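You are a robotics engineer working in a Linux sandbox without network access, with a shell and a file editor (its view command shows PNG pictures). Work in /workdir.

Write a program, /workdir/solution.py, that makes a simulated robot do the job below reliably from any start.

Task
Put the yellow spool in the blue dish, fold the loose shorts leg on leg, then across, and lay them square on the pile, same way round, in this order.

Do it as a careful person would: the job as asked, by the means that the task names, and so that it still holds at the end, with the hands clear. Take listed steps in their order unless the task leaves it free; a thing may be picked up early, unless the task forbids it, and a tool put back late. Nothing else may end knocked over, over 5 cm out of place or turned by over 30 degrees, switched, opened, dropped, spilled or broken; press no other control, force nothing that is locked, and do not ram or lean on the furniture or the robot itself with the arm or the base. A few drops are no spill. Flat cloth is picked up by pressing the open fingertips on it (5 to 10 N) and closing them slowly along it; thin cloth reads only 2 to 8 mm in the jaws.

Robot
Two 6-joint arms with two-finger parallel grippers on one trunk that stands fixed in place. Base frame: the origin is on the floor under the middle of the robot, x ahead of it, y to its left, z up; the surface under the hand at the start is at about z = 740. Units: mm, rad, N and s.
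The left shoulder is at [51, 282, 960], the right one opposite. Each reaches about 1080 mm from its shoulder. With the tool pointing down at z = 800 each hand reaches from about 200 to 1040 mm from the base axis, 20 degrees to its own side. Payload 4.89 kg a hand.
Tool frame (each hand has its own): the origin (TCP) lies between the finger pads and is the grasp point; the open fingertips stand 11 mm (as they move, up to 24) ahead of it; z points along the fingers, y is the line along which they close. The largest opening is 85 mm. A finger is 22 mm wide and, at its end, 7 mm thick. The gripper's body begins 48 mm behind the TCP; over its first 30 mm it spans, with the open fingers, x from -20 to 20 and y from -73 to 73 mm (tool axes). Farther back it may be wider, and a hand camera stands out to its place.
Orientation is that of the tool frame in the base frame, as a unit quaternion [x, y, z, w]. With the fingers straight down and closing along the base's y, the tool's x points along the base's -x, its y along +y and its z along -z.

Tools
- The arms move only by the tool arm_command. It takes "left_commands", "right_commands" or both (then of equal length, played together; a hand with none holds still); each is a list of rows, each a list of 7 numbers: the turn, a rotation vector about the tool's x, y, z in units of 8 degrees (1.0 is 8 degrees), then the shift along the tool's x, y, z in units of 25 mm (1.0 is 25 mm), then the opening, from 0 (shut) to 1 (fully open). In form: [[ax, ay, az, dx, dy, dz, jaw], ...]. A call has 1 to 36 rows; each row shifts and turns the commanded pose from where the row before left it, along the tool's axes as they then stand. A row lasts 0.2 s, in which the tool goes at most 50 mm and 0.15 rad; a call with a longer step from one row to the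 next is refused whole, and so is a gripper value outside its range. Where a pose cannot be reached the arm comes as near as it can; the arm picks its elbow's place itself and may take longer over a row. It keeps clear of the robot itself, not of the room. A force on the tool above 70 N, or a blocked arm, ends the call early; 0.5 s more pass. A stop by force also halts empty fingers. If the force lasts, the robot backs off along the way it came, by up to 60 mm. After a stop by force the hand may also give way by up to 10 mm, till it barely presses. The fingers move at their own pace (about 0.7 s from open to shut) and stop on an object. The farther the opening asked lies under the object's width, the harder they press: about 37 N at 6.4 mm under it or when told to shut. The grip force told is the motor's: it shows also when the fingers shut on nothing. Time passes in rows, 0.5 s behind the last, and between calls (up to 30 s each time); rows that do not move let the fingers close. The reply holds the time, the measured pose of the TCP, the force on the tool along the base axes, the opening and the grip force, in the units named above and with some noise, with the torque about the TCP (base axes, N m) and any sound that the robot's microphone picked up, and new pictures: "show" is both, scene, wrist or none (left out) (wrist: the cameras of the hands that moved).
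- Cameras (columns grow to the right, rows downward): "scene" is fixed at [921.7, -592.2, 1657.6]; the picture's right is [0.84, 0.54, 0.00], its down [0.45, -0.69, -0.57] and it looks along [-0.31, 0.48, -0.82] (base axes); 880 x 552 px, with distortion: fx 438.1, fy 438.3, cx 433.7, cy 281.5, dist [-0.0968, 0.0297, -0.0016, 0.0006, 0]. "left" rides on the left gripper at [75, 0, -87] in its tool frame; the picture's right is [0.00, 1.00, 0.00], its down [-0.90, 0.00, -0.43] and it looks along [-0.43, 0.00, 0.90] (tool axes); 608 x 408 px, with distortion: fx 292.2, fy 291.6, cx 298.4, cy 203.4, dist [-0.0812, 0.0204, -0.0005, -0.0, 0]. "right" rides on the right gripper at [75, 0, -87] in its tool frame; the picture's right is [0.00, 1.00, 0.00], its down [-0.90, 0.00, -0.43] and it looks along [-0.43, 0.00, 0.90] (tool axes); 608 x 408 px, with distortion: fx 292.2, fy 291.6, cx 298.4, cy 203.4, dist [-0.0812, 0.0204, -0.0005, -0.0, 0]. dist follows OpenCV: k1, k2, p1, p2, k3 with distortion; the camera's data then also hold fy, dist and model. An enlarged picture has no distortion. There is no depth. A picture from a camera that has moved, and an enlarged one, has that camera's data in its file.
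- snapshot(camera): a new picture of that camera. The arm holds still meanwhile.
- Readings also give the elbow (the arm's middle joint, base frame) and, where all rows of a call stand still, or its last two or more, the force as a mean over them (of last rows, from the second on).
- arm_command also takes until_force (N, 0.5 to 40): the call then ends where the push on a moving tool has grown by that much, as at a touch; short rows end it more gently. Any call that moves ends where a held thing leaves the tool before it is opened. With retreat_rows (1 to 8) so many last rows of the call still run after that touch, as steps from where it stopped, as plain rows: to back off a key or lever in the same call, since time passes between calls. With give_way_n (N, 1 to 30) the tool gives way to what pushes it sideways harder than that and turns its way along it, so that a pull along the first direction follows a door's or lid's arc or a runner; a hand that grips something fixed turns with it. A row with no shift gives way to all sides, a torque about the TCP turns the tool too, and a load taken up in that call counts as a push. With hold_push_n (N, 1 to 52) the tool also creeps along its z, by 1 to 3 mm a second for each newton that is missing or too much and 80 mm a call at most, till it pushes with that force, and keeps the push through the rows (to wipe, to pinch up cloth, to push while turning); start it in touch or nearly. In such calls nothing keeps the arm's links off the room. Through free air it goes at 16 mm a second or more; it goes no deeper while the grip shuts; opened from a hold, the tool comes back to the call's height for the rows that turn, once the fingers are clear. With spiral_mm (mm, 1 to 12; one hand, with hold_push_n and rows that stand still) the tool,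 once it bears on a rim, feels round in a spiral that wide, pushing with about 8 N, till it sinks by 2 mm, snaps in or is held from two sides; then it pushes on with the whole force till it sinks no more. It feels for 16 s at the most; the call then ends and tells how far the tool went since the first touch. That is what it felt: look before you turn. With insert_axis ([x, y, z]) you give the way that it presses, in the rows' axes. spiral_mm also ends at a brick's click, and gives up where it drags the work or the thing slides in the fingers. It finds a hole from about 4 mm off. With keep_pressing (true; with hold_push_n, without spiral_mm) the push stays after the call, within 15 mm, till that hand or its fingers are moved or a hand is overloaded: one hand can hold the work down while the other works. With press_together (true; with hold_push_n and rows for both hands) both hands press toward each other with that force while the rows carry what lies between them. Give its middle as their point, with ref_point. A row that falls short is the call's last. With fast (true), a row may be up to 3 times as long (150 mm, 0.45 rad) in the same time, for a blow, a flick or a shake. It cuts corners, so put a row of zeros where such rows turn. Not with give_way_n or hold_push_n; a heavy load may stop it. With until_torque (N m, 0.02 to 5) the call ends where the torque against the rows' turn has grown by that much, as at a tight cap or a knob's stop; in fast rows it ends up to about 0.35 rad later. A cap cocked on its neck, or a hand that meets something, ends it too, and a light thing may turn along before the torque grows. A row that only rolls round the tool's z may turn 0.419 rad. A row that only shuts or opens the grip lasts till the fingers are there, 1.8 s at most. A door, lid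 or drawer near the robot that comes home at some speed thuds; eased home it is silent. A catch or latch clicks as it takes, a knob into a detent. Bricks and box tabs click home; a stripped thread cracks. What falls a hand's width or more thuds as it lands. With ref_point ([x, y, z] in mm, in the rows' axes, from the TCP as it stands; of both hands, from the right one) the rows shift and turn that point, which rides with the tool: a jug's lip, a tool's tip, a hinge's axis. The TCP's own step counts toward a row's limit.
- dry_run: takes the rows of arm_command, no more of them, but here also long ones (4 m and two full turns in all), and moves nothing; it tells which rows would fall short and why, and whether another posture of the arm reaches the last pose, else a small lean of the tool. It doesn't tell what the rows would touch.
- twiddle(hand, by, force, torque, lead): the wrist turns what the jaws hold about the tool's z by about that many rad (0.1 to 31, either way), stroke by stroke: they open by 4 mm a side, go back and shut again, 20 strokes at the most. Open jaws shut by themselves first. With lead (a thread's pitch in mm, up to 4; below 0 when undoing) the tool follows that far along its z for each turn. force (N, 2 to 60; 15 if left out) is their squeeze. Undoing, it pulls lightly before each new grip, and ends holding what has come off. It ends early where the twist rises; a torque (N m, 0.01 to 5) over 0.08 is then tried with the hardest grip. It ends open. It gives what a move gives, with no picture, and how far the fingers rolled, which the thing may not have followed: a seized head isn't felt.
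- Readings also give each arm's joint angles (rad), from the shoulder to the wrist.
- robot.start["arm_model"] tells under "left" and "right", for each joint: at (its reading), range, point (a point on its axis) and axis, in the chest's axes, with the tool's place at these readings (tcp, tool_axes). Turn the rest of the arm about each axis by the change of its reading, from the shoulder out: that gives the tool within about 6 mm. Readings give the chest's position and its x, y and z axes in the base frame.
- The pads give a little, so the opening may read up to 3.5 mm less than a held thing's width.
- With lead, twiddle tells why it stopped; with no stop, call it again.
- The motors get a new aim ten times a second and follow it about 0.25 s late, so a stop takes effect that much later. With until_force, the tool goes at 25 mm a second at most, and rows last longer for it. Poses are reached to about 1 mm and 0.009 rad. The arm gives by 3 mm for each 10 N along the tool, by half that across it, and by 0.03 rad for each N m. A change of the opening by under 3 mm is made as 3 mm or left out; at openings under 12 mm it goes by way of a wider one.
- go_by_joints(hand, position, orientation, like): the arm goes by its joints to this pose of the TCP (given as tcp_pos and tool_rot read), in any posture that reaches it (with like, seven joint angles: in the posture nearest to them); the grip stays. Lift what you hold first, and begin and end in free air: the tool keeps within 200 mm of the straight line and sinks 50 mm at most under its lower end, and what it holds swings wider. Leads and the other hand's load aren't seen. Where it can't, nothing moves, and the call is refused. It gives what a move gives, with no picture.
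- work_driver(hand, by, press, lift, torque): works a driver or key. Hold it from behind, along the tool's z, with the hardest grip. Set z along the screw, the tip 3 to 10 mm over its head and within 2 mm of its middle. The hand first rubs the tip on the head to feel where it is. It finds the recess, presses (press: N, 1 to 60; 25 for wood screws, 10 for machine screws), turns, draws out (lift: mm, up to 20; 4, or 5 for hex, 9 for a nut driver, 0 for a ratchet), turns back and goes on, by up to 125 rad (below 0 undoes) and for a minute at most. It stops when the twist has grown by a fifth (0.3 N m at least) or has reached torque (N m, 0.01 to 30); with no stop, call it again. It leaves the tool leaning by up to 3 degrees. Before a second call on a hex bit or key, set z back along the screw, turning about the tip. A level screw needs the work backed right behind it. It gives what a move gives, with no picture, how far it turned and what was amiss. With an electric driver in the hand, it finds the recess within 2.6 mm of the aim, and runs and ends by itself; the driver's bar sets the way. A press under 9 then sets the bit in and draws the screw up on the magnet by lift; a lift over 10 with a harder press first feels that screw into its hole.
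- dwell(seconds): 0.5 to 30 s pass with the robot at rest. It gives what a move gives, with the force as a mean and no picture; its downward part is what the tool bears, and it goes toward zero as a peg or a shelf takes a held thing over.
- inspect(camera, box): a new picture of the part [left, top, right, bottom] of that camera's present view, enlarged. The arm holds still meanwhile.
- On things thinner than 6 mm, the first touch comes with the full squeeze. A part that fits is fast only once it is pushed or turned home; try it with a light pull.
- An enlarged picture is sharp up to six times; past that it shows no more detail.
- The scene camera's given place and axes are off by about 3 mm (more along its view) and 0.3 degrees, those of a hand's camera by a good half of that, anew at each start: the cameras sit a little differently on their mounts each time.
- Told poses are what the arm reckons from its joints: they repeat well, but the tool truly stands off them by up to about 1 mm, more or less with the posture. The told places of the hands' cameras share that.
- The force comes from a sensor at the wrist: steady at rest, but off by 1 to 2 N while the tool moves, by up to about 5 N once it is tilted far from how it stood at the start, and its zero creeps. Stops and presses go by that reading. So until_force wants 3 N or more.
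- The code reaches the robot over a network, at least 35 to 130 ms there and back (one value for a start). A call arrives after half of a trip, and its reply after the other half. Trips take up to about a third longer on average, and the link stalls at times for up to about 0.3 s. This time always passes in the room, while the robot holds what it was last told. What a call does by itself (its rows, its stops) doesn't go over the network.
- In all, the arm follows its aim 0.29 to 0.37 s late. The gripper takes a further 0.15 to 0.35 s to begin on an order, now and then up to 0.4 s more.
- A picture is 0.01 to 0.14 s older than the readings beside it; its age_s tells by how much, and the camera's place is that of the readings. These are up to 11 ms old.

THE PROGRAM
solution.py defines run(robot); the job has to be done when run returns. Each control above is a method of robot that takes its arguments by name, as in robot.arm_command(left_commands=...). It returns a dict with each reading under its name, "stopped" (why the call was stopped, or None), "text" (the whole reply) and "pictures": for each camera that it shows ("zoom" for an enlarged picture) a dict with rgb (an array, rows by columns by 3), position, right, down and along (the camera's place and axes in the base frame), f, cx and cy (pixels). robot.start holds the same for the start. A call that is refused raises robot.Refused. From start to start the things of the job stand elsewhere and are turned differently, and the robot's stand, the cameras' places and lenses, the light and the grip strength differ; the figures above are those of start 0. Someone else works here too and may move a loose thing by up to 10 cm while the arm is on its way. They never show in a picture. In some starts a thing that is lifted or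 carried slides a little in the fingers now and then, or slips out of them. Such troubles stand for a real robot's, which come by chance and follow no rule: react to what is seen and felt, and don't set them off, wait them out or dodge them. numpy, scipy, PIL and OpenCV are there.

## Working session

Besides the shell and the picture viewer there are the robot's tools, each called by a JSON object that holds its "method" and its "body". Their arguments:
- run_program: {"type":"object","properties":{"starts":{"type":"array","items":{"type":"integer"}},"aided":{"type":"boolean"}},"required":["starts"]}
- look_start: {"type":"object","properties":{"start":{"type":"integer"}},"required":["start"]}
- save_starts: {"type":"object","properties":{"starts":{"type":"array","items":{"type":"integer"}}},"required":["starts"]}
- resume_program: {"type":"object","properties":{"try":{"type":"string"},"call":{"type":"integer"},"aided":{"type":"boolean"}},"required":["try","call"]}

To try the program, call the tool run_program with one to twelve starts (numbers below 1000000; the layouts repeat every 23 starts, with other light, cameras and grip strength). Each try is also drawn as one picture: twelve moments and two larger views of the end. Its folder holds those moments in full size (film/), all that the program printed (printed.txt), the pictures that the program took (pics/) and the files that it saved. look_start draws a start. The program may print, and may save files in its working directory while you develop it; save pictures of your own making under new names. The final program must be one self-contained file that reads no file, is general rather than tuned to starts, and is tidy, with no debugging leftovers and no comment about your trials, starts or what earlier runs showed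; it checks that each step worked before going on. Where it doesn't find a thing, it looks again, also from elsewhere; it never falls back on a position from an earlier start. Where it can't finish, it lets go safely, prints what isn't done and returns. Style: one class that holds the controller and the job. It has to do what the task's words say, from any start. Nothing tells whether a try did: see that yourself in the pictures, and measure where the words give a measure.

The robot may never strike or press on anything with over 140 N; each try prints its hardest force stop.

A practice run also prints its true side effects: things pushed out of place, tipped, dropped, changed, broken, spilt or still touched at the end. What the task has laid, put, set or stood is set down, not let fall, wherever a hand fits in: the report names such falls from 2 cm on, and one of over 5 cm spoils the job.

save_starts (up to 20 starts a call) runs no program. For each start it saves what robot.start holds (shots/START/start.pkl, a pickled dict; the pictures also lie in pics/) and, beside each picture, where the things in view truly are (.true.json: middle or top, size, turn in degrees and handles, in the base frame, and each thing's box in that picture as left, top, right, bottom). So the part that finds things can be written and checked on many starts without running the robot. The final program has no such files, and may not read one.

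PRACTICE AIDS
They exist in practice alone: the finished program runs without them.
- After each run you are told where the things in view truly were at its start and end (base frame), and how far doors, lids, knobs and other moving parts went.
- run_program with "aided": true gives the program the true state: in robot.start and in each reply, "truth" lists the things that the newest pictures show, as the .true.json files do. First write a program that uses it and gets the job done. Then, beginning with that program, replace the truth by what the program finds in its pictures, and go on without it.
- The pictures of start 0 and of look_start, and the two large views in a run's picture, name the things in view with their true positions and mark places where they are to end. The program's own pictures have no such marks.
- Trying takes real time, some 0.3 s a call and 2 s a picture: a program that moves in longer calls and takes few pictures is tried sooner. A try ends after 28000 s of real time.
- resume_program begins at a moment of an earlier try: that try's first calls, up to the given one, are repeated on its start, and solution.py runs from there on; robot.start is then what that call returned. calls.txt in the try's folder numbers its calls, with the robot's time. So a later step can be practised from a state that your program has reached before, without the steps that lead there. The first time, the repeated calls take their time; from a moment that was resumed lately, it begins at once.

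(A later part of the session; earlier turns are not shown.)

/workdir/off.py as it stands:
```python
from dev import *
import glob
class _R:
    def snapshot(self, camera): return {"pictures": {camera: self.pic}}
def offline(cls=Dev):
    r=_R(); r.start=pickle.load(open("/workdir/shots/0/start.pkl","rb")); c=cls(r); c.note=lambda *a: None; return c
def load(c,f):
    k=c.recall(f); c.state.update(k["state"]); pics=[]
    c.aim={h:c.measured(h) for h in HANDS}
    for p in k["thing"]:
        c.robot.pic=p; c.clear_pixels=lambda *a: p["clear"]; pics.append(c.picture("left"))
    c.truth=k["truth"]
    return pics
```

```bash
cd /workdir; python3 v/sum.py runs/035_start{209,232,255,278,201,224,247,195,218,206,229,191} | grep -v "^     pull" | cut -c1-900 | awk '{ if ($0 ~ /^     on pile/) {c++; if (c<=2 || $0 ~ /neat/) print} else {c=0; print} }'
```

```text
runs/035_start209 | 36 k4 S280/41 e[] trail trail lay590 | 113 k10 S183/104 e[] trail trail lay590 | 188 k16 S205/111 e[] trail trail lay590 | 267 k22 S144/181 e[w,s,s] lay280 | 294 k24 S53/192 br[(42,152),(56,124)] | 315 k26 br[(44,32),(44,32)] FOLD | 344 k29 H10/114 flaps 0.0 FOLD | 371 k32 F22/73 F6/72 PILE (36, 110, 40, 9.7, 0, [(28, 20), (-12, 2 
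     on pile off [  6. -29.] 0.7 misfit 60 over(near,right,far,left) [47. 26. 10. 31.] area 90404.0 | true [[174, -170], [170, -179], [226, -131], [224, -100], [193, 42]] 809.0 
     on pile off [  8. -30.] 1.6 misfit 60 over(near,right,far,left) [47. 27. 10. 30.] area 90988.0 | true [[175, -171], [170, -179], [227, -132], [225, -102], [193, 42]] 809.0 
     on pile off [  8. -30.] 1.6 misfit 60 over(near,right,far,left) [47. 27. 10. 30.] area 90948.0 | true [[175, -171], [170, -179], [227, -132], [225, -102], [193, 42]] 808.0 neat False CRASH
runs/035_start232 | 35 k4 S280/39 e[] trail trail !stopped in row 7 (right hand): the held thing left the | 85 k8 S230/68 e[] trail trail lay590 | 155 k14 S166/139 e[s] lay590 | 184 k16 S167/168 e[s] !70N lay590 | 211 k18 S170/166 e[s] !70N lay588 | 237 k20 S150/135 e[s] lay590 | 266 k22 S166/165 e[w,s] lay225 | 294 k24 S80/173 e[s] trail trail lay590 | 364 k30 S148/171 e[s] !70N lay437 | 390 k32 S99/160 e[s,w] lay464 | 419 k34 S128/116 e[] trail trail lay590 | 494 k40 S149/169 e[s] !70N lay590 CRASH
runs/035_start255 | 36 k4 S270/42 e[] trail trail lay590 | 106 k10 S130/148 e[s] !70N lay590 | 132 k12 S145/176 e[w,s,s] lay295 | 157 k14 S38/226 br[(44,160),(58,132)] | 177 k16 br[(32,32),(32,32)] FOLD | 201 k19 H13/116 flaps 0.0 FOLD | 224 k22 F24/72 F6/72 PILE (36, 110, 40, 9.7, 0, [(28, 20), (-12, 2 
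     on pile off [  6. -29.] -3.0 misfit 53 over(near,right,far,left) [31. 33. 13. 15.] area 87444.0 | true [[158, -196], [174, -247], [239, -137], [220, -139], [209, 29]] 817.0 
     on pile off [  7. -31.] -3.6 misfit 54 over(near,right,far,left) [30. 36. 13. 13.] area 88000.0 | true [[157, -199], [173, -249], [240, -140], [220, -141], [211, 27]] 817.0 
     on pile off [  7. -31.] -3.5 misfit 54 over(near,right,far,left) [29. 36. 13. 13.] area 87904.0 | true [[157, -199], [173, -249], [240, -140], [220, -141], [211, 27]] 817.0 neat False F7/71 | 403 k42 S279/39 e[] trail trail lay590 | 481 k48 S121/147 e[s,s] lay590 | 516 k50 S136/172 e[w,s] lay281 | 541 k52 S37/212 br[(44,136),(58,100)] CRASH
runs/035_start278 | 36 k4 S277/41 e[] trail trail lay590 | 103 k10 S122/152 e[s] lay590 | 132 k12 S158/171 e[w,s] lay286 | 156 k14 S51/206 br[(44,136),(58,100)] | 178 k16 br[(0,32),(0,32)] FOLD | 203 k19 H15/118 flaps 0.0 FOLD | 228 k22 F17/74 F6/71 PILE (36, 110, 40, 9.7, 0, [(28, 20), (-12, 2 
     on pile off [  1. -22.] -3.2 misfit 41 over(near,right,far,left) [24. 26.  9. 13.] area 85632.0 | true [[141, -212], [154, -258], [243, -124], [204, -146], [207, 6]] 813.0 
     on pile off [  2. -23.] -3.2 misfit 42 over(near,right,far,left) [24. 27.  9. 13.] area 85692.0 | true [[142, -213], [154, -258], [243, -124], [204, -146], [207, 6]] 813.0 
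     on pile off [ -1. -21.] -4.4 misfit 41 over(near,right,far,left) [24. 27.  9. 13.] area 86100.0 | true [[142, -213], [154, -258], [243, -124], [204, -146], [207, 6]] 813.0 neat False F7/71 | 426 k42 S297/33 e[] trail trail lay498 | 496 k48 S200/72 e[s] lay516 | 524 k50 S193/71 e[] trail CRASH
runs/035_start201 | 34 k2 S284/40 e[] trail trail lay590 | 112 k8 S140/188 e[w,s,s] lay270 | 138 k10 S66/195 br[(44,152),(58,128)] | 156 k12 br[(29,32),(29,32)] FOLD | 186 k15 H11/114 flaps 0.0 FOLD | 211 k18 F16/73 F8/71 PILE (28, 100, 0, 6.7, 0, [(28, 20), (-12, 20 
     on pile off [  2. -32.] -4.3 misfit 52 over(near,right,far,left) [28. 47. 24. 14.] area 89288.0 | true [[174, -242], [180, -249], [247, -135], [229, -157], [204, 27]] 805.0 
     on pile off [  7. -34.] -1.6 misfit 54 over(near,right,far,left) [28. 46. 24. 18.] area 89192.0 | true [[174, -242], [180, -249], [248, -135], [240, -139], [205, 36]] 805.0 
     on pile off [  8. -42.] 2.0 misfit 64 over(near,right,far,left) [18. 46. 25. 24.] area 90928.0 | true [[171, -243], [167, -253], [246, -135], [250, -113], [214, 45]] 808.0 neat False F10/71 | 422 k38 S297/44 e[] trail CRASH
runs/035_start224 | 32 k2 S272/41 e[] trail trail !the shorts are not in the hand | 116 k8 S213/55 e[] trail trail lay590 | 187 k14 S177/129 e[s] lay590 | 215 k16 S193/96 e[] trail trail lay588 | 292 k22 S132/148 e[s] lay590 | 321 k24 S166/163 e[s] lay590 | 348 k26 S159/164 e[w,s] lay251 | 376 k28 S56/199 e[s,s,s] lay590 | 406 k30 S146/181 e[s,s,w] lay235 | 433 k32 S93/174 e[s,s,s] trail trail CRASH
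runs/035_start247 | 32 k2 S273/40 e[] trail trail lay590 | 109 k8 S156/176 e[w,s,s] lay276 | 136 k10 S35/207 br[(44,144),(56,120)] | 156 k12 br[(24,32),(24,32)] FOLD | 183 k15 H9/114 flaps 0.0 FOLD | 207 k18 F24/73 F7/73 PILE (32, 80, 0, 6.5, 0, [(28, 20), (-12, 20) 
     on pile off [ -4. -34.] 12.5 misfit 45 over(near,right,far,left) [27. 31. 11.  9.] area 84384.0 | true [[145, -188], [185, -214], [251, -154], [239, -149], [220, 24]] 808.0 
     on pile off [  2. -38.] 10.0 misfit 68 over(near,right,far,left) [12. 33. 12. 14.] area 87692.0 | true [[143, -191], [177, -225], [248, -149], [233, -139], [230, 30]] 810.0 
     on pile off [ -0. -37.] 10.5 misfit 89 over(near,right,far,left) [25. 33. 13. 37.] area 89588.0 | true [[141, -200], [157, -234], [240, -148], [225, -134], [240, 33]] 807.0 neat False F7/73 | 328 k30 S313/42 e[] trail trail lay509 | 399 k36 S140/128 e[s,s] lay489 | 427 k38 S106/183 e[s,s] trail CRASH
runs/035_start195 | 37 k4 S280/40 e[] trail trail lay590 | 116 k10 S200/97 e[] trail trail lay590 | 191 k16 S166/169 e[s,s] !70N lay590 | 220 k18 S163/183 e[s] !70N lay590 | 251 k20 S169/171 e[s] lay590 | 281 k22 S165/171 e[s] lay590 | 310 k24 S160/168 e[s,s] !70N lay590 | 337 k26 S153/138 e[] trail trail lay590 | 413 k32 S149/172 e[w,s,s] lay282 | 439 k34 S25/219 br[(44,128),(58,92)] | 457 k36 br[(12,32),(12,32)] FOLD | 483 k39 H16/118 flaps 0.0 FOLD | 508 k42 F26/74 F7/71 PILE (28, 60, 0, 4.2, 0, [(28, 20), (-12, 20) CRASH
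runs/035_start218 | 38 k4 S281/40 e[] trail trail lay590 | 113 k10 S139/154 e[s] lay590 | 142 k12 S163/169 e[w,s] lay275 | 166 k14 S78/194 br[(42,140),(56,108)] | 185 k16 br[(28,32),(28,32)] FOLD | 215 k19 H13/115 flaps 0.0 FOLD | 240 k22 F20/72 F6/72 PILE (28, 60, 0, 4.3, 0, [(20, 20), (-12, 20) 
     on pile off [  7. -31.] 1.7 misfit 31 over(near,right,far,left) [ 2. 34. 12. -2.] area 83156.0 | true [[171, -268], [190, -232], [263, -152], [240, -171], [243, 1]] 808.0 
     on pile off [  9. -32.] 2.2 misfit 48 over(near,right,far,left) [11. 35. 11. 12.] area 84956.0 | true [[163, -270], [183, -230], [258, -141], [231, -153], [230, 18]] 808.0 
     on pile off [ 11. -35.] 2.5 misfit 74 over(near,right,far,left) [26. 35. 12. 36.] area 90760.0 | true [[129, -265], [159, -226], [249, -127], [218, -115], [226, 47]] 809.0 neat False F7/72 | 421 k40 S278/36 e[] trail !stopped in row 10 (left hand): the held thing left the | 451 k42 S268/49 e[] trail CRASH
runs/035_start206 | 40 k4 S274/40 e[] trail trail lay590 | 106 k10 S142/183 e[w,s,s] lay273 | 133 k12 S74/189 br[(42,156),(58,124)] | 154 k14 br[(36,32),(36,32)] FOLD | 187 k17 H10/116 flaps 0.0 FOLD | 214 k20 F23/74 F6/72 PILE (36, 30, 30, 5.1, 0, [(32, 20), (-12, 20 
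     on pile off [-10.   4.] 3.1 misfit 24 over(near,right,far,left) [  8. -12.  -5.  14.] area 69588.0 | true [[163, -214], [177, -266], [262, -170], [245, -160], [240, 18]] 812.0 
     on pile off [-10.   0.] 1.0 misfit 28 over(near,right,far,left) [  6. -14.  -5.  -1.] area 68348.0 | true [[163, -214], [177, -267], [264, -176], [250, -161], [247, 0]] 812.0 flaps 0.0 neat True
runs/035_start229 | 36 k4 S272/40 e[] trail trail lay590 | 109 k10 S156/157 e[s] lay590 | 136 k12 S153/180 e[w,s,s] lay282 | 162 k14 S25/235 br[(42,144),(58,88)] | 184 k16 br[(0,32),(0,32)] FOLD | 213 k19 H9/117 flaps 0.0 FOLD | 237 k22 F24/75 F6/72 PILE (36, 30, 30, 5.1, 0, [(32, 20), (-12, 20 
     on pile off [-9.  8.] 3.2 misfit 35 over(near,right,far,left) [  8. -20. -16.  10.] area 66704.0 | true [[166, -218], [185, -244], [245, -170], [239, -172], [244, 4]] 811.0 
     on pile off [-6.  2.] 2.9 misfit 20 over(near,right,far,left) [  4. -19.  -6.   4.] area 67880.0 | true [[166, -219], [193, -274], [252, -175], [245, -179], [246, 0]] 808.0 flaps 0.0 neat True
runs/035_start191 | 30 k2 S289/40 e[] trail !the shorts are not in the hand | 78 k6 S289/40 e[] trail trail !stopped in row 4 (right hand): the held thing left the | 127 k10 S271/36 e[] !the shorts are not in the hand | 148 k12 S285/35 e[] trail trail lay590 | 216 k18 S166/176 e[w,s,s] lay285 | 242 k20 S33/209 br[(42,152),(58,108)] | 264 k22 br[(34,32),(34,32)] FOLD | 294 k25 H9/114 flaps 0.0 FOLD | 320 k28 F19/72 F8/70 PILE (24, 20, 20, 1.9, 0, [(32, 20), (-12, 20 
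     on pile off [-4.  2.] -0.6 misfit 13 over(near,right,far,left) [ 1. -4. -3.  1.] area 67784.0 | true [[177, -285], [161, -276], [242, -187], [258, -160], [258, -9]] 808.0 flaps 0.0 neat True
```

```bash
cd /workdir; cat v/p.py; python3 v/p.py 380 runs/035_start{209,255,278,206,229,191}; ls runs/035_start209
```

```text
import sys,re; sys.path.insert(0,"/workdir")
from off import *
c=offline(); ims=[]; c.show=lambda *a,**k: None; px=int(sys.argv[1])
for d in sys.argv[2:]:
    fs=sorted(glob.glob(d+"/k_*_pile.pkl"))
    for i,f in enumerate(fs):
        pics=load(c,f); c.look_at_pile=lambda: pics; c.note=lambda *a: None
        log=open(d+"/log.txt").read(); n=int(f.split("k_")[1].split("_")[0])
        if n==1 or re.search(rf"kept {n} pile\n[^\n]*\] fit",log): c.bare_pile=c.chart(pics,44); continue
        try: view,cloth=c.shorts_on_pile()
        except RuntimeError as e: print(f,e); continue
        o,a,m=c.fit(FOLDED,cloth,[c.target[1]]); c.note=lambda *a: print(f[5:-9],*a[1:]); c.pile_note(view,cloth,o,a,m); pull=c.hem_pull(cloth) or c.pull_plan(o,a,c.overhangs(cloth))
        k=px/440; P=placed(np.dstack(np.meshgrid(np.linspace(350,-90,px),np.linspace(100,-340,px),indexing="ij")),*c.target)
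        u,v,_=project(pics[0],np.dstack([P,np.full(P.shape[:2],784)])); im=cv2.remap(pics[0]["rgb"],u.astype(np.float32),v.astype(np.float32),cv2.INTER_CUBIC).astype(np.float32)
        im=np.ascontiguousarray((np.clip(im/np.percentile(im,85),0,1)**.6*255).astype(np.uint8)[...,::-1]); q=lambda p: np.int32(np.round(((100,350)-np.array(p)[...,::-1])*k))
        cv2.polylines(im,[q(FOLDED)],True,(0,0,255),1); cv2.polylines(im,[q(local(outline(cloth),*c.target))],True,(0,200,0),1)
        if pull: cv2.arrowedLine(im,*(tuple(q(local(p,*c.target)).tolist()) for p in (pull[0],pull[0]+pull[2])),(0,200,255),2)
        t=c.true_cloth()
        if t:
            for p,col in zip(t["own_corners"]+[t["neck"]],[(0,0,255),(0,128,255),(255,255,0),(255,0,0),(255,0,255)]): cv2.circle(im,tuple(q(local(p[:2],*c.target)).tolist()),3,col,-1)
        cv2.putText(im,f[5:-9],(3,14),0,0.45,(255,0,0),1); ims.append(im)
        if os.environ.get("D"): ims.append(np.dstack([np.clip(sample(c.dbg,P)*150,0,255).astype(np.uint8)]*3))
n=1920//px; ims+=[np.zeros_like(ims[0])]*(-len(ims)%min(n,len(ims)))
cv2.imwrite("v/s.jpg",np.vstack([np.hstack(ims[i:i+n]) for i in range(0,len(ims),n)]))
035_start209/k_36 off [  6. -29.] 0.7 misfit 60 over(near,right,far,left) [47. 26. 10. 31.] area 90404.0 | true [[174, -170], [170, -179], [226, -131], [224, -100], [193, 42]] 809.0
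035_start209/k_36 -33 [ 193. -317.]
035_start209/k_38 off [  8. -30.] 1.6 misfit 60 over(near,right,far,left) [47. 27. 10. 30.] area 90988.0 | true [[175, -171], [170, -179], [227, -132], [225, -102], [193, 42]] 809.0
035_start209/k_38 -33 [ 191. -317.]
035_start209/k_40 off [  7. -30.] 1.6 misfit 59 over(near,right,far,left) [47. 27. 10. 30.] area 90824.0 | true [[175, -171], [170, -179], [227, -132], [224, -101], [193, 42]] 809.0
035_start209/k_40 -33 [ 191. -317.]
035_start209/k_42 off [  8. -30.] 1.6 misfit 60 over(near,right,far,left) [47. 27. 10. 30.] area 90860.0 | true [[175, -171], [170, -179], [227, -132], [225, -102], [193, 42]] 809.0
035_start209/k_42 -33 [ 191. -317.]
035_start209/k_44 off [  8. -30.] 1.6 misfit 60 over(near,right,far,left) [47. 27. 10. 30.] area 90900.0 | true [[175, -171], [170, -179], [227, -132], [225, -102], [193, 42]] 808.0
035_start209/k_44 -33 [ 190. -317.]
035_start209/k_46 off [  8. -30.] 1.5 misfit 60 over(near,right,far,left) [47. 27. 10. 30.] area 90988.0 | true [[175, -171], [170, -179], [227, -132], [225, -102], [193, 42]] 808.0
035_start209/k_46 -35 [ 192. -319.]
035_start209/k_48 off [  8. -30.] 1.6 misfit 60 over(near,right,far,left) [47. 27. 10. 30.] area 90948.0 | true [[175, -171], [170, -179], [227, -132], [225, -102], [193, 42]] 808.0
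035_start209/k_48 -33 [ 190. -318.]
035_start209/k_50 off [  7. -30.] 1.4 misfit 59 over(near,right,far,left) [47. 26. 10. 30.] area 90620.0 | true [[175, -171], [170, -179], [227, -132], [225, -102], [193, 42]] 808.0
035_start209/k_50 -33 [ 191. -317.]
035_start255/k_26 off [  6. -29.] -3.0 misfit 53 over(near,right,far,left) [31. 33. 13. 15.] area 87444.0 | true [[158, -196], [174, -247], [239, -137], [220, -139], [209, 29]] 817.0
035_start255/k_26 -39 [ 192. -323.]
035_start255/k_28 off [  7. -31.] -3.6 misfit 54 over(near,right,far,left) [30. 36. 13. 13.] area 88000.0 | true [[157, -199], [173, -249], [240, -140], [220, -141], [211, 27]] 817.0
035_start255/k_28 -41 [ 190. -326.]
035_start255/k_30 off [  7. -31.] -3.5 misfit 54 over(near,right,far,left) [30. 35. 13. 13.] area 87908.0 | true [[157, -199], [173, -249], [240, -140], [220, -141], [211, 27]] 817.0
035_start255/k_30 -41 [ 190. -326.]
035_start255/k_32 off [  7. -31.] -3.7 misfit 54 over(near,right,far,left) [30. 36. 13. 13.] area 87860.0 | true [[157, -199], [173, -249], [240, -140], [220, -141], [211, 27]] 817.0
035_start255/k_32 -41 [ 190. -326.]
035_start255/k_34 off [  7. -31.] -3.5 misfit 54 over(near,right,far,left) [30. 36. 12. 13.] area 87920.0 | true [[157, -199], [173, -249], [240, -140], [220, -141], [211, 27]] 817.0
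035_start255/k_34 -41 [ 190. -326.]
035_start255/k_36 off [  7. -31.] -3.6 misfit 54 over(near,right,far,left) [30. 36. 13. 13.] area 87988.0 | true [[157, -199], [173, -249], [240, -140], [220, -141], [211, 27]] 817.0
035_start255/k_36 -41 [ 190. -326.]
035_start255/k_38 off [  7. -31.] -3.5 misfit 54 over(near,right,far,left) [29. 36. 13. 13.] area 87904.0 | true [[157, -199], [173, -249], [240, -140], [220, -141], [211, 27]] 817.0
035_start255/k_38 -41 [ 190. -326.]
035_start255/k_40 off [  7. -31.] -3.6 misfit 54 over(near,right,far,left) [30. 35. 12. 14.] area 87996.0 | true [[157, -199], [173, -249], [240, -140], [220, -141], [211, 27]] 817.0
035_start255/k_40 -41 [ 190. -326.]
035_start278/k_26 off [  1. -22.] -3.2 misfit 41 over(near,right,far,left) [24. 26.  9. 13.] area 85632.0 | true [[141, -212], [154, -258], [243, -124], [204, -146], [207, 6]] 813.0
035_start278/k_26 -33 [ 188. -317.]
035_start278/k_28 off [  2. -23.] -3.2 misfit 42 over(near,right,far,left) [24. 27.  9. 13.] area 85692.0 | true [[142, -213], [154, -258], [243, -124], [204, -146], [207, 6]] 813.0
035_start278/k_28 -33 [ 188. -317.]
035_start278/k_30 off [  1. -22.] -3.4 misfit 42 over(near,right,far,left) [24. 27.  9. 13.] area 85844.0 | true [[142, -213], [154, -258], [243, -124], [204, -146], [207, 6]] 813.0
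035_start278/k_30 -33 [ 189. -317.]
035_start278/k_32 off [  1. -22.] -3.4 misfit 42 over(near,right,far,left) [25. 27.  9. 13.] area 85892.0 | true [[142, -213], [154, -258], [243, -124], [204, -146], [207, 6]] 813.0
035_start278/k_32 -33 [ 188. -317.]
035_start278/k_34 off [  1. -22.] -3.4 misfit 42 over(near,right,far,left) [24. 27.  9. 13.] area 85788.0 | true [[142, -213], [154, -258], [243, -124], [204, -146], [207, 6]] 813.0
035_start278/k_34 -33 [ 188. -317.]
035_start278/k_36 off [  1. -22.] -3.4 misfit 42 over(near,right,far,left) [24. 27.  8. 13.] area 85920.0 | true [[142, -213], [154, -258], [243, -124], [204, -146], [207, 6]] 813.0
035_start278/k_36 -33 [ 188. -317.]
035_start278/k_38 off [ -1. -21.] -4.4 misfit 41 over(near,right,far,left) [24. 27.  9. 13.] area 86100.0 | true [[142, -213], [154, -258], [243, -124], [204, -146], [207, 6]] 813.0
035_start278/k_38 -33 [ 188. -317.]
035_start278/k_40 off [  1. -22.] -3.2 misfit 42 over(near,right,far,left) [25. 27.  8. 13.] area 85720.0 | true [[142, -213], [154, -258], [243, -124], [204, -146], [207, 6]] 813.0
035_start278/k_40 -31 [ 186. -316.]
035_start206/k_24 off [-10.   4.] 3.1 misfit 24 over(near,right,far,left) [  8. -12.  -5.  14.] area 69588.0 | true [[163, -214], [177, -266], [262, -170], [245, -160], [240, 18]] 812.0
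035_start206/k_24 30 [ 154. -266.]
035_start206/k_26 off [-10.   0.] 1.0 misfit 28 over(near,right,far,left) [  6. -14.  -5.  -1.] area 68348.0 | true [[163, -214], [177, -267], [264, -176], [250, -161], [247, 0]] 812.0
035_start206/k_26 29 [ 157. -266.]
035_start229/k_26 off [-9.  8.] 3.2 misfit 35 over(near,right,far,left) [  8. -20. -16.  10.] area 66704.0 | true [[166, -218], [185, -244], [245, -170], [239, -172], [244, 4]] 811.0
035_start229/k_26 32 [ 178. -250.]
035_start229/k_28 off [-6.  2.] 2.9 misfit 20 over(near,right,far,left) [  4. -19.  -6.   4.] area 67880.0 | true [[166, -219], [193, -274], [252, -175], [245, -179], [246, 0]] 808.0
035_start229/k_28 10 [ 180. -274.]
035_start191/k_32 off [-4.  2.] -0.6 misfit 13 over(near,right,far,left) [ 1. -4. -3.  1.] area 67784.0 | true [[177, -285], [161, -276], [242, -187], [258, -160], [258, -9]] 808.0
035_start191/k_32 4 [ 165. -287.]
calls.txt
film
film.png
k_04_look.pkl
k_06_tail.pkl
k_08_tail.pkl
k_10_look.pkl
k_12_tail.pkl
k_14_tail.pkl
k_16_look.pkl
k_18_tail.pkl
k_20_tail.pkl
k_22_look.pkl
k_24_look.pkl
k_26_look.pkl
k_29_look.pkl
k_32_look.pkl
k_34_pile.pkl
k_36_pile.pkl
k_38_pile.pkl
k_40_pile.pkl
k_42_pile.pkl
k_44_pile.pkl
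k_46_pile.pkl
k_48_pile.pkl
k_50_pile.pkl
log.txt
m_01_survey.png
m_02_survey.png
m_03_survey.png
m_05_look.png
m_07_tail.png
m_09_tail.png
m_11_look.png
m_13_tail.png
m_15_tail.png
m_17_look.png
m_19_tail.png
m_21_tail.png
m_23_look.png
m_25_look.png
m_27_look.png
m_30_look.png
m_33_look.png
m_37_end.png
m_39_end.png
m_41_end.png
m_43_end.png
m_45_end.png
m_47_end.png
m_49_end.png
p_28_hung_scene.jpg
p_31_hung_scene.jpg
p_35_carried_scene.jpg
pics
printed.txt
solution.py
```

```bash
cd /workdir; sed -i 's/for i,f in enumerate(fs):/for i,f in enumerate(fs[:int(os.environ.get("N",99))]):/' v/p.py; N=2 python3 v/p.py 380 runs/035_start{209,255,278,201,247,218,206,229,191} > /dev/null; grep -n "kept 34 pile" -A 45 runs/035_start209/log.txt | cut -c1-330
```

```text
177:[ 3469  375.4] kept 34 pile
178-[ 3469  375.4] fit 9 [ 580.8 -510.9] -22.954075537739985 misfit 6.313416689559375 area 71812.0
179-[ 3470  375.4] pile plan (36, 110, 40, 9.7, 0, [(28, 20), (-12, 20)], [[67, 67, 64, 51, 40, 34, 34, 34, 34, 43, 54], [3, 3, 3, 3, 3, 3, 10, 23, 23, 23, 23]]) (array([ 580.8, -510.9]), -22.954075537739985) {'left': array([ 600.7, -543.2]), 'right': array([ 507.6, -742.7])}
180-[ 3476  381.4]  cmd 15  L[535, 125, 842] g74.8 F[1.7, -0.8, 0.1] R[527, -108, 841] g74.8 F[-0.3, 0.1, 0.3] miss 5  
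181-[ 3483  382.7]  cmd 3  L[535, 125, 772] g74.8 F[1.9, -0.8, -0.3] R[527, -109, 771] g75.1 F[-0.5, 0.6, 1.2] miss 5  
182-[ 3627  391.8]  cmd 9 {'hold_push_n': 8.0} L[536, 121, 769] g8.8 F[2.9, -0.9, 9.2] R[526, -108, 772] g8.8 F[-1.8, -0.5, 8.2] miss 9  
183-[ 3643  392.9]  cmd 2  L[535, 121, 794] g8.2 F[2.1, -0.5, -1.2] R[526, -108, 800] g8.2 F[0.2, 0.3, 0.1] miss 5  
184-[ 3739  399.6]  cmd 30  L[779, -378, 1017] g8.2 F[3.8, -1.4, -0.1] R[830, -557, 1170] g8.2 F[-1.0, 2.7, -5.0] miss 10  
185-[ 3838  406.3]  cmd 29  L[606, -493, 791] g7.5 F[0.9, 0.8, 0.0] R[518, -706, 808] g8.2 F[0.7, 4.1, 1.1] miss 10  
186-[ 3929  412.8]  cmd 27  L[430, 516, 1140] g32.3 F[1.0, 0.1, 1.0] miss 4  
187-[ 3954  414.7]  cmd 6  R[502, -743, 808] g8.2 F[0.7, 2.6, 0.8] miss 2  
188-[ 3976  416.6]  cmd 4  R[488, -745, 885] g32.6 F[-0.9, 0.1, 0.4] miss 3  
189-[ 3983  421.1]  cmd 14  L[430, 516, 1140] g32.3 F[0.4, 0.1, 0.0] R[702, -686, 1201] g85.3 F[-0.1, 0.4, -0.4] miss 4  
190-[ 3987  422.6] kept 36 pile
191-[ 3987  422.6] hem -33 [ 193. -317.]
192-[ 3987  422.6] on pile off [  6. -29.] 0.7 misfit 60 over(near,right,far,left) [47. 26. 10. 31.] area 90404.0 | true [[174, -170], [170, -179], [226, -131], [224, -100], [193, 42]] 809.0
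193-[ 3987  422.6] truth end [[675.0, -735.0, 793.0], [668.0, -742.0, 774.0], [738.0, -720.0, 784.0], [748.0, -690.0, 774.0]] [775.0, -548.0, 763.0] 0.27 809.0
194-[ 3987  422.6] pull [ 247. -172.] 1 [18. -5.] -1 5
195-[ 3990  425.2]  cmd 8  R[752, -769, 872] g42.2 F[-0.3, 0.3, 0.4] miss 1  
196-[ 3991  426.5]  cmd 3  R[752, -769, 802] g42.2 F[-0.1, 0.1, 0.1] miss 1  
197-[ 4014  430.4]  cmd 8 {'hold_push_n': 8.0} R[751, -769, 795] g0.0 F[-0.6, 1.0, 6.8] miss 7  
198-[ 4020  431.3]  cmd 1  R[751, -769, 805] g0.0 F[-0.1, 0.3, 0.0] miss 3 stopped in row 1 (right hand): the held thing left the tool; the commanded pose is now the measured one 
199-[ 4022  432.8]  cmd 4  R[766, -781, 805] g0.0 F[-0.3, 0.5, 0.1] miss 1  
200-[ 4025  435.8]  cmd 4  R[767, -780, 885] g22.1 F[-0.7, 0.4, 0.0] miss 1  
201-[ 4028  438.8]  cmd 7  L[430, 516, 1140] g32.3 F[0.1, -0.3, 0.8] R[699, -689, 1201] g85.3 F[0.0, 0.3, 0.2] miss 4  
202-[ 4030  440.4] kept 38 pile
203-[ 4030  440.4] on pile off [  8. -30.] 1.6 misfit 60 over(near,right,far,left) [47. 27. 10. 30.] area 90988.0 | true [[175, -171], [170, -179], [227, -132], [225, -102], [193, 42]] 809.0
204-[ 4031  440.4] truth end [[675.0, -736.0, 793.0], [667.0, -742.0, 773.0], [738.0, -721.0, 784.0], [748.0, -692.0, 774.0]] [775.0, -548.0, 762.0] 0.27 809.0
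205-[ 4031  440.4] pull [ 249. -172.] 2 [18. -5.] -1 5
206-[ 4034  443.9]  cmd 8  R[751, -769, 873] g42.2 F[-0.4, 0.3, 0.0] miss 1  
207-[ 4036  445.2]  cmd 3  R[751, -768, 803] g42.2 F[0.1, 0.1, 0.4] miss 1  
208-[ 4063  453.9]  cmd 8 {'hold_push_n': 8.0} R[751, -768, 794] g0.0 F[-0.9, 0.7, 9.3] miss 8  
209-[ 4069  454.8]  cmd 1  R[751, -768, 804] g0.0 F[-0.3, 0.1, -0.3] miss 4 stopped in row 1 (right hand): the held thing left the tool; the commanded pose is now the measured one 
210-[ 4071  456.3]  cmd 4  R[766, -780, 805] g0.0 F[-0.5, 0.4, 0.2] miss 0  
211-[ 4073  458.2]  cmd 4  R[766, -780, 884] g22.1 F[-0.1, 0.6, 0.1] miss 0  
212-[ 4075  460.5]  cmd 8  L[430, 516, 1140] g32.3 F[0.9, -0.5, 0.2] R[699, -689, 1201] g85.3 F[-0.5, -0.1, -0.2] miss 4  
213-[ 4078  462.1] kept 40 pile
214-[ 4078  462.1] on pile off [  7. -30.] 1.6 misfit 59 over(near,right,far,left) [47. 27. 10. 30.] area 90824.0 | true [[175, -171], [170, -179], [227, -132], [224, -101], [193, 42]] 809.0
215-[ 4078  462.1] truth end [[675.0, -736.0, 793.0], [667.0, -742.0, 773.0], [738.0, -721.0, 784.0], [748.0, -691.0, 774.0]] [775.0, -548.0, 762.0] 0.27 809.0
216-[ 4078  462.1] pull [ 248. -171.] 2 [19. -5.] -1 5
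217-[ 4081  464.8]  cmd 8  R[751, -770, 872] g42.5 F[-0.3, 0.1, 0.3] miss 1  
218-[ 4082  466.1]  cmd 3  R[751, -769, 802] g42.5 F[0.0, 0.4, 0.3] miss 0  
219-[ 4094  470.1]  cmd 8 {'hold_push_n': 8.0} R[751, -768, 794] g0.0 F[-1.0, 0.9, 7.2] miss 8  
220-[ 4101  470.9]  cmd 1  R[751, -769, 804] g0.0 F[-0.2, 0.1, 0.3] miss 4 stopped in row 1 (right hand): the held thing left the tool; the commanded pose is now the measured one 
221-[ 4104  472.4]  cmd 4  R[766, -780, 805] g0.0 F[-0.5, 0.4, 0.1] miss 0  
222-[ 4106  474.6]  cmd 4  R[766, -780, 884] g22.1 F[-0.2, 0.4, 0.2] miss 1  
```

View /workdir/v/s.jpg

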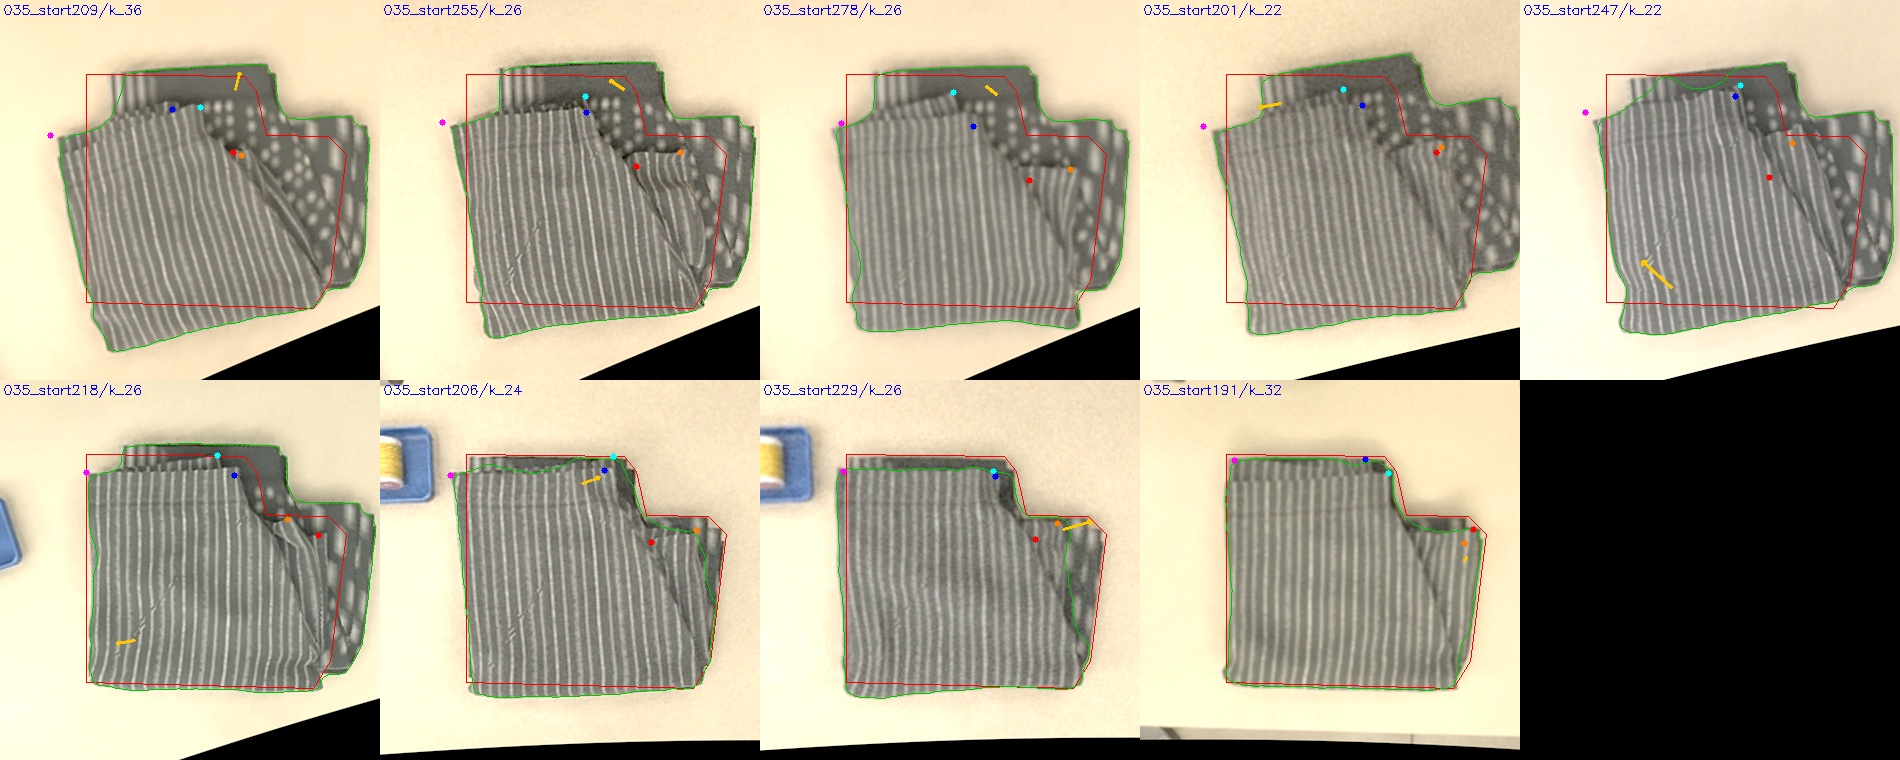

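```bash
cd /workdir; ls -d runs/029* runs/028* runs/027*; python3 v/sum.py runs/029_start* | cut -c1-700; N=2 python3 v/p.py 380 runs/029_start{140,163,186,178,155,132,137,160,145} > /dev/null
```

```text
runs/027_start49
runs/028_start103
runs/028_start109
runs/028_start114
runs/028_start117
runs/028_start132
runs/028_start137
runs/028_start71
runs/028_start79
runs/028_start80
runs/028_start86
runs/028_start91
runs/028_start94
runs/029_start138
runs/029_start139
runs/029_start140
runs/029_start142
runs/029_start145
runs/029_start146
runs/029_start150
runs/029_start155
runs/029_start160
runs/029_start163
runs/029_start178
runs/029_start186
runs/029_start138 | 36 k4 S283/42 e[] trail trail lay590 | 107 k10 S160/179 e[w,s] lay274 | 133 k12 S12/225 br[(44,144),(58,100)] | 157 k14 br[(0,32),(0,32)] FOLD | 188 k17 H72/138 S166/141 e[s,s] lay517 | 216 k19 S134/142 e[s] lay517 | 244 k21 S141/137 e[] trail trail !stopped in row 7 (left hand): the held thing left the  | 330 k27 S249/53 e[] trail trail lay590 | 404 k33 S157/110 e[w,s,w] lay303 | 430 k35 S172/153 e[w,s,w] lay590 | 459 k37 S180/134 e[w,s] CRASH
runs/029_start139 | 41 k4 S284/40 e[] trail trail lay590 | 114 k10 S140/150 e[s] lay590 | 148 k12 S175/156 e[s] lay590 | 176 k14 S173/157 e[w] lay263 | 201 k16 S22/221 br[(42,72),(52,40)] | 222 k18 br[(0,32),(0,32)] FOLD | 252 k21 H12/118 flaps 0.0 FOLD | 277 k24 F27/75 F6/72 PILE [0. 0.] (0.0, 3, 0, [(20, -8), (-12, 20) 
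     on pile off [ 1. -6.] -0.9 misfit 9 over(near,right,far,left) [-0.  2.  6. -0.] area 72492.0 | true [[179, -297], [185, -266], [277, -180], [262, -193], [271, -19]] 806.0 flaps 0.0 neat True F6/72 | 350 k32 S259/52 e[] trail trail lay590 | 421 k38 S189/102 e[] trail trail !stopped in row 9 (right hand): the held thing left the | 474 k42 S227/60 e[] CRASH
runs/029_start140 | 40 k4 S265/42 e[] trail trail lay590 | 106 k10 S153/180 e[w,s,s] lay273 | 133 k12 S26/216 br[(44,148),(58,120)] | 156 k14 br[(44,36),(48,32)] FOLD | 187 k17 H12/117 flaps 0.0 FOLD | 218 k20 F28/73 F6/72 PILE [-35.  72.] (4.0, 39, 0, [(28, 20), (-12 
     on pile off [-44.   6.] 8.3 misfit 19 over(near,right,far,left) [ 52. -17. -40.  15.] area 67968.0 | true [[118, -203], [157, -237], [220, -146], [196, -165], [186, 9]] 812.0 
     pull [198.  25.] 53 [ 58. -15.] 16 
     on pile off [-22.   6.] -1.2 misfit 36 over(near,right,far,left) [ 22. -18. -16.   8.] area 69368.0 | true [[118, -204], [157, -237], [252, -161], [236, -176], [229, -10]] 819.0 
     pull [ 168. -230.] -21 [22. -4.] 16 
     on pile off [-18.   3.] 3.6 misfit 37 over(near,right,far,left) [23. -9. -6.  5.] area 68880.0 | true [[122, -203], [165, -238], [254, -161], [242, -173], [230, -9]] 817.0 
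     pull [238.  12.] 49 [23. -8.] 16 
     on pile off [-9.  2.] -0.5 misfit 43 over(near,right,far,left) [ 15. -10.   1.   3.] area 69388.0 | true [[123, -204], [164, -239], [270, -163], [261, -177], [239, -18]] 819.0 
     pull [ 182. -233.] -20 [ 9. -2.] 16 
     on pile off [-5. -1.] -0.1 misfit 40 over(near,right,far,left) [ 16. -11.   1.  -0.] area 68636.0 | true [[122, -203], [162, -235], [268, -166], [261, -180], [241, -19]] 815.0 neat False F6/72 | 372 k36 S254/44 e[] trail trail CRASH
runs/029_start142 | 38 k4 S279/42 e[] trail trail lay590 | 121 k10 S129/149 e[s] lay590 | 149 k12 S145/178 e[w,s,s] lay283 | 174 k14 S37/209 br[(44,132),(58,96)] | 192 k16 br[(20,32),(20,32)] FOLD | 218 k19 H13/116 flaps 0.0 FOLD | 241 k22 F28/71 F7/71 PILE [0. 0.] (0.5, 12, 0, [(20, 20), (-12, 20 
     on pile off [ 7. -2.] 0.6 misfit 13 over(near,right,far,left) [-5. -3. 14. -2.] area 70828.0 | true [[205, -259], [197, -287], [285, -172], [253, -199], [267, -26]] 810.0 
     pull [   4. -139.] 181 [-7.  3.] 16 
     on pile off [ 8. -3.] -0.1 misfit 14 over(near,right,far,left) [-2. -3. 13. -4.] area 69856.0 | true [[203, -259], [194, -288], [285, -172], [247, -202], [265, -32]] 816.0 
     pull [   5. -138.] 180 [-8.  3.] 16 
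     on pile off [ 3. -2.] -0.9 misfit 19 over(near,right,far,left) [ 1. -5.  6. -3.] area 68820.0 | true [[197, -261], [181, -284], [275, -177], [234, -205], [259, -38]] 823.0 flaps 0.0 neat True
runs/029_start145 | 38 k4 S291/40 e[] trail trail !stopped in row 8 (right hand): the held thing left the | 83 k8 S226/55 e[] trail trail lay584 | 157 k14 S145/146 e[s] lay590 | 183 k16 S133/164 e[w,s] lay282 | 207 k18 S48/220 br[(44,148),(58,112)] | 225 k20 br[(22,32),(22,32)] FOLD | 256 k23 H10/114 flaps 0.0 FOLD | 281 k26 F25/71 F7/71 PILE [-3. 15.] (2.2, 27, 0, [(32, 20), (-12,  
     on pile off [-4. -1.] 2.3 misfit 7 over(near,right,far,left) [ 6. -4. -5. -0.] area 70352.0 | true [[163, -248], [191, -283], [260, -186], [251, -168], [257, -1]] 808.0 flaps 0.0 neat True
runs/029_start146 | 38 k4 S274/41 e[] trail trail lay590 | 112 k10 S151/184 e[w,s,s] lay279 | 137 k12 S33/232 br[(42,160),(57,128)] | 156 k14 br[(41,32),(41,32)] FOLD | 187 k17 H13/115 flaps 0.0 FOLD | 214 k20 F12/72 F6/71 PILE [0. 0.] (0.5, 15, 0, [(20, 20), (-12, 20 
     on pile off [12. -2.] 4.5 misfit 18 over(near,right,far,left) [-10.  -3.  11.  -2.] area 68860.0 | true [[204, -269], [214, -288], [280, -180], [253, -194], [255, -8]] 804.0 
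     pull [   9. -147.] 184 [-12.  13.] 16 
     on pile off [ 3. -2.] 0.9 misfit 14 over(near,right,far,left) [ 1. -0. -2. -3.] area 68928.0 | true [[195, -274], [189, -289], [264, -188], [234, -202], [254, -17]] 815.0 flaps 0.0 neat True
runs/029_start150 | 39 k4 S274/40 e[] trail trail lay590 | 113 k10 S207/91 e[] trail trail lay590 | 191 k16 S194/115 e[w] lay304 | 217 k18 S17/227 br[(42,148),(58,108)] | 238 k20 br[(30,32),(30,32)] FOLD | 263 k23 H12/115 flaps 0.0 FOLD | 290 k26 F21/71 F7/71 PILE [0. 0.] (0.0, 0, 0, [(32, 20), (-12, 20) 
     on pile off [ 3. -6.] -1.4 misfit 19 over(near,right,far,left) [-4. -1.  5. -3.] area 69956.0 | true [[182, -261], [180, -287], [249, -211], [264, -196], [268, -33]] 808.0 flaps 0.0 neat True F6/71 | 366 k34 S297/33 e[] trail trail lay590 | 444 k40 S148/172 e[s,w] CRASH
runs/029_start155 | 30 k2 S273/42 e[] trail trail lay590 | 102 k8 S171/172 e[s,w] lay284 | 130 k10 S19/230 br[(42,152),(58,100)] | 147 k12 br[(2,32),(2,32)] FOLD | 178 k15 H15/117 flaps 0.0 FOLD | 204 k18 F22/75 F8/71 PILE [-18.  36.] (4.2, 39, 0, [(28, 20), (-12 
     on pile off [-22.   2.] 3.1 misfit 17 over(near,right,far,left) [ 24. -15. -27.   5.] area 67572.0 | true [[155, -198], [174, -270], [237, -172], [233, -178], [236, 2]] 807.0 
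     pull [234.  10.] 48 [25. -4.] 13 
     on pile off [-11.   5.] -0.5 misfit 28 over(near,right,far,left) [ 11. -15.  -5.   4.] area 69016.0 | true [[155, -198], [174, -270], [242, -175], [253, -175], [239, -11]] 813.0 
     pull [ 180. -231.] -20 [11. -5.] 16 
     on pile off [-9.  1.] 1.9 misfit 26 over(near,right,far,left) [10. -9. -3. -1.] area 67772.0 | true [[159, -204], [184, -258], [242, -181], [259, -176], [239, -11]] 810.0 
     pull [251.   5.] 47 [12. -5.] 15 
     on pile off [-4.  1.] 0.3 misfit 30 over(near,right,far,left) [  2. -10.   6.  -1.] area 67052.0 | true [[159, -204], [184, -259], [248, -180], [266, -176], [224, -24]] 812.0 flaps 0.0 neat True
runs/029_start160 | 34 k4 S278/40 e[] trail trail lay590 | 106 k10 S213/67 e[] trail trail lay590 | 183 k16 S165/140 e[s] lay590 | 210 k18 S161/162 e[w,s] lay285 | 235 k20 S24/223 br[(44,140),(58,100)] | 258 k22 br[(14,32),(14,32)] FOLD | 288 k25 H10/113 flaps 0.0 FOLD | 312 k28 F27/72 F7/71 PILE [-8. 29.] (3.5, 36, 0, [(32, 20), (-12,  
     on pile off [-21.   3.] 3.3 misfit 20 over(near,right,far,left) [ 20. -17. -27.   5.] area 67000.0 | true [[173, -245], [137, -264], [232, -174], [231, -166], [234, -1]] 808.0 
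     pull [235.  12.] 48 [26. -9.] 16 
     on pile off [-9.  5.] 0.6 misfit 24 over(near,right,far,left) [  6. -17.  -4.   6.] area 69084.0 | true [[173, -247], [137, -264], [247, -180], [245, -172], [243, -12]] 812.0 flaps 0.0 neat True
runs/029_start163 | 37 k4 S274/41 e[] trail trail lay590 | 113 k10 S159/180 e[w,s,s] lay274 | 139 k12 S25/214 br[(44,152),(58,128)] | 160 k14 br[(36,32),(36,32)] FOLD | 194 k17 H17/116 flaps 0.0 FOLD | 222 k20 F11/74 F7/71 PILE [-22.  45.] (5.5, 45, 0, [(28, 20), (-12 
     on pile off [-30.  -2.] 2.9 misfit 54 over(near,right,far,left) [ 25. -19. -37.   1.] area 62132.0 | true [[130, -216], [164, -223], [229, -167], [212, -179], [218, -10]] 812.0 
     pull [226.   5.] 48 [34. -5.] 16 
     on pile off [-16.   4.] -2.3 misfit 57 over(near,right,far,left) [  9. -23. -13.   6.] area 63720.0 | true [[130, -216], [164, -224], [245, -172], [233, -178], [235, -17]] 815.0 
     pull [ 172. -234.] -22 [18. -4.] 16 
     on pile off [-11.   0.] 0.6 misfit 56 over(near,right,far,left) [  4. -17. -13.   0.] area 61728.0 | true [[133, -220], [161, -217], [241, -176], [237, -181], [235, -17]] 815.0 neat False F7/71 | 341 k32 S287/43 e[] trail trail lay491 | 431 k38 S117/145 e[] trail CRASH
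runs/029_start178 | 35 k2 S273/40 e[] trail trail !stopped in row 14 (right hand): the held thing left th | 88 k6 S231/61 e[] trail trail lay577 | 169 k12 S150/129 e[] trail trail lay590 | 238 k18 S142/128 e[s] lay590 | 268 k20 S142/162 e[w] lay286 | 296 k22 S26/224 br[(44,144),(56,116)] | 315 k24 br[(28,32),(28,32)] FOLD | 345 k27 H10/115 flaps 0.0 FOLD | 370 k30 F27/72 F8/71 PILE [-4.  9.] (5.7, 45, 0, [(20, 20), (-12,  CRASH
runs/029_start186 | 41 k4 S270/40 e[] trail trail lay590 | 116 k10 S141/181 e[s,w] lay244 | 142 k12 S37/204 e[s,s] lay590 | 173 k14 S143/168 e[s,s] lay590 | 204 k16 S150/166 e[s,s] lay590 | 238 k18 S161/143 e[s] !70N lay590 | 268 k20 S142/174 e[w,s] lay280 | 295 k22 S41/206 br[(44,144),(56,120)] | 315 k24 br[(36,32),(36,32)] FOLD | 344 k27 H9/111 flaps 0.0 FOLD | 369 k30 F24/73 F6/72 PILE [-35.  72.] (4.0, 39, 0, [(28, 20), (-12 
     on pile off [-29.  54.] 1.8 misfit 29 over(near,right,far,left) [ 27. -77. -21.  51.] area 66600.0 | true [[139, -171], [162, -198], [230, -92], [221, -116], [223, 68]] 811.0 
     pull [ 166. -178.] -18 [ 25. -56.] 16 
     on pile off [-19.  33.] 1.9 misfit 21 over(near,right,far,left) [ 21. -32. -13.  34.] area 71832.0 | true [[135, -176], [179, -241], [253, -101], [241, -131], [227, 52]] 807.0 
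     pull [ 176. -200.] -18 [ 16. -35.] 16 
     on pile off [-15.  27.] 3.1 misfit 26 over(near,right,far,left) [ 19. -16.  -4.  32.] area 74628.0 | true [[137, -179], [175, -260], [259, -101], [246, -132], [229, 51]] 810.0 
     pull [ 182. -204.] -17 [ 14. -29.] 16 
     on pile off [-1. 14.] 2.5 misfit 24 over(near,right,far,left) [10. -4.  8. 24.] area 75508.0 | true [[137, -182], [175, -270], [277, -132], [260, -163], [255, 29]] 813.0 
     pull [ 190. -273.] -42 [ -7. -17.] 16 CRASH
```

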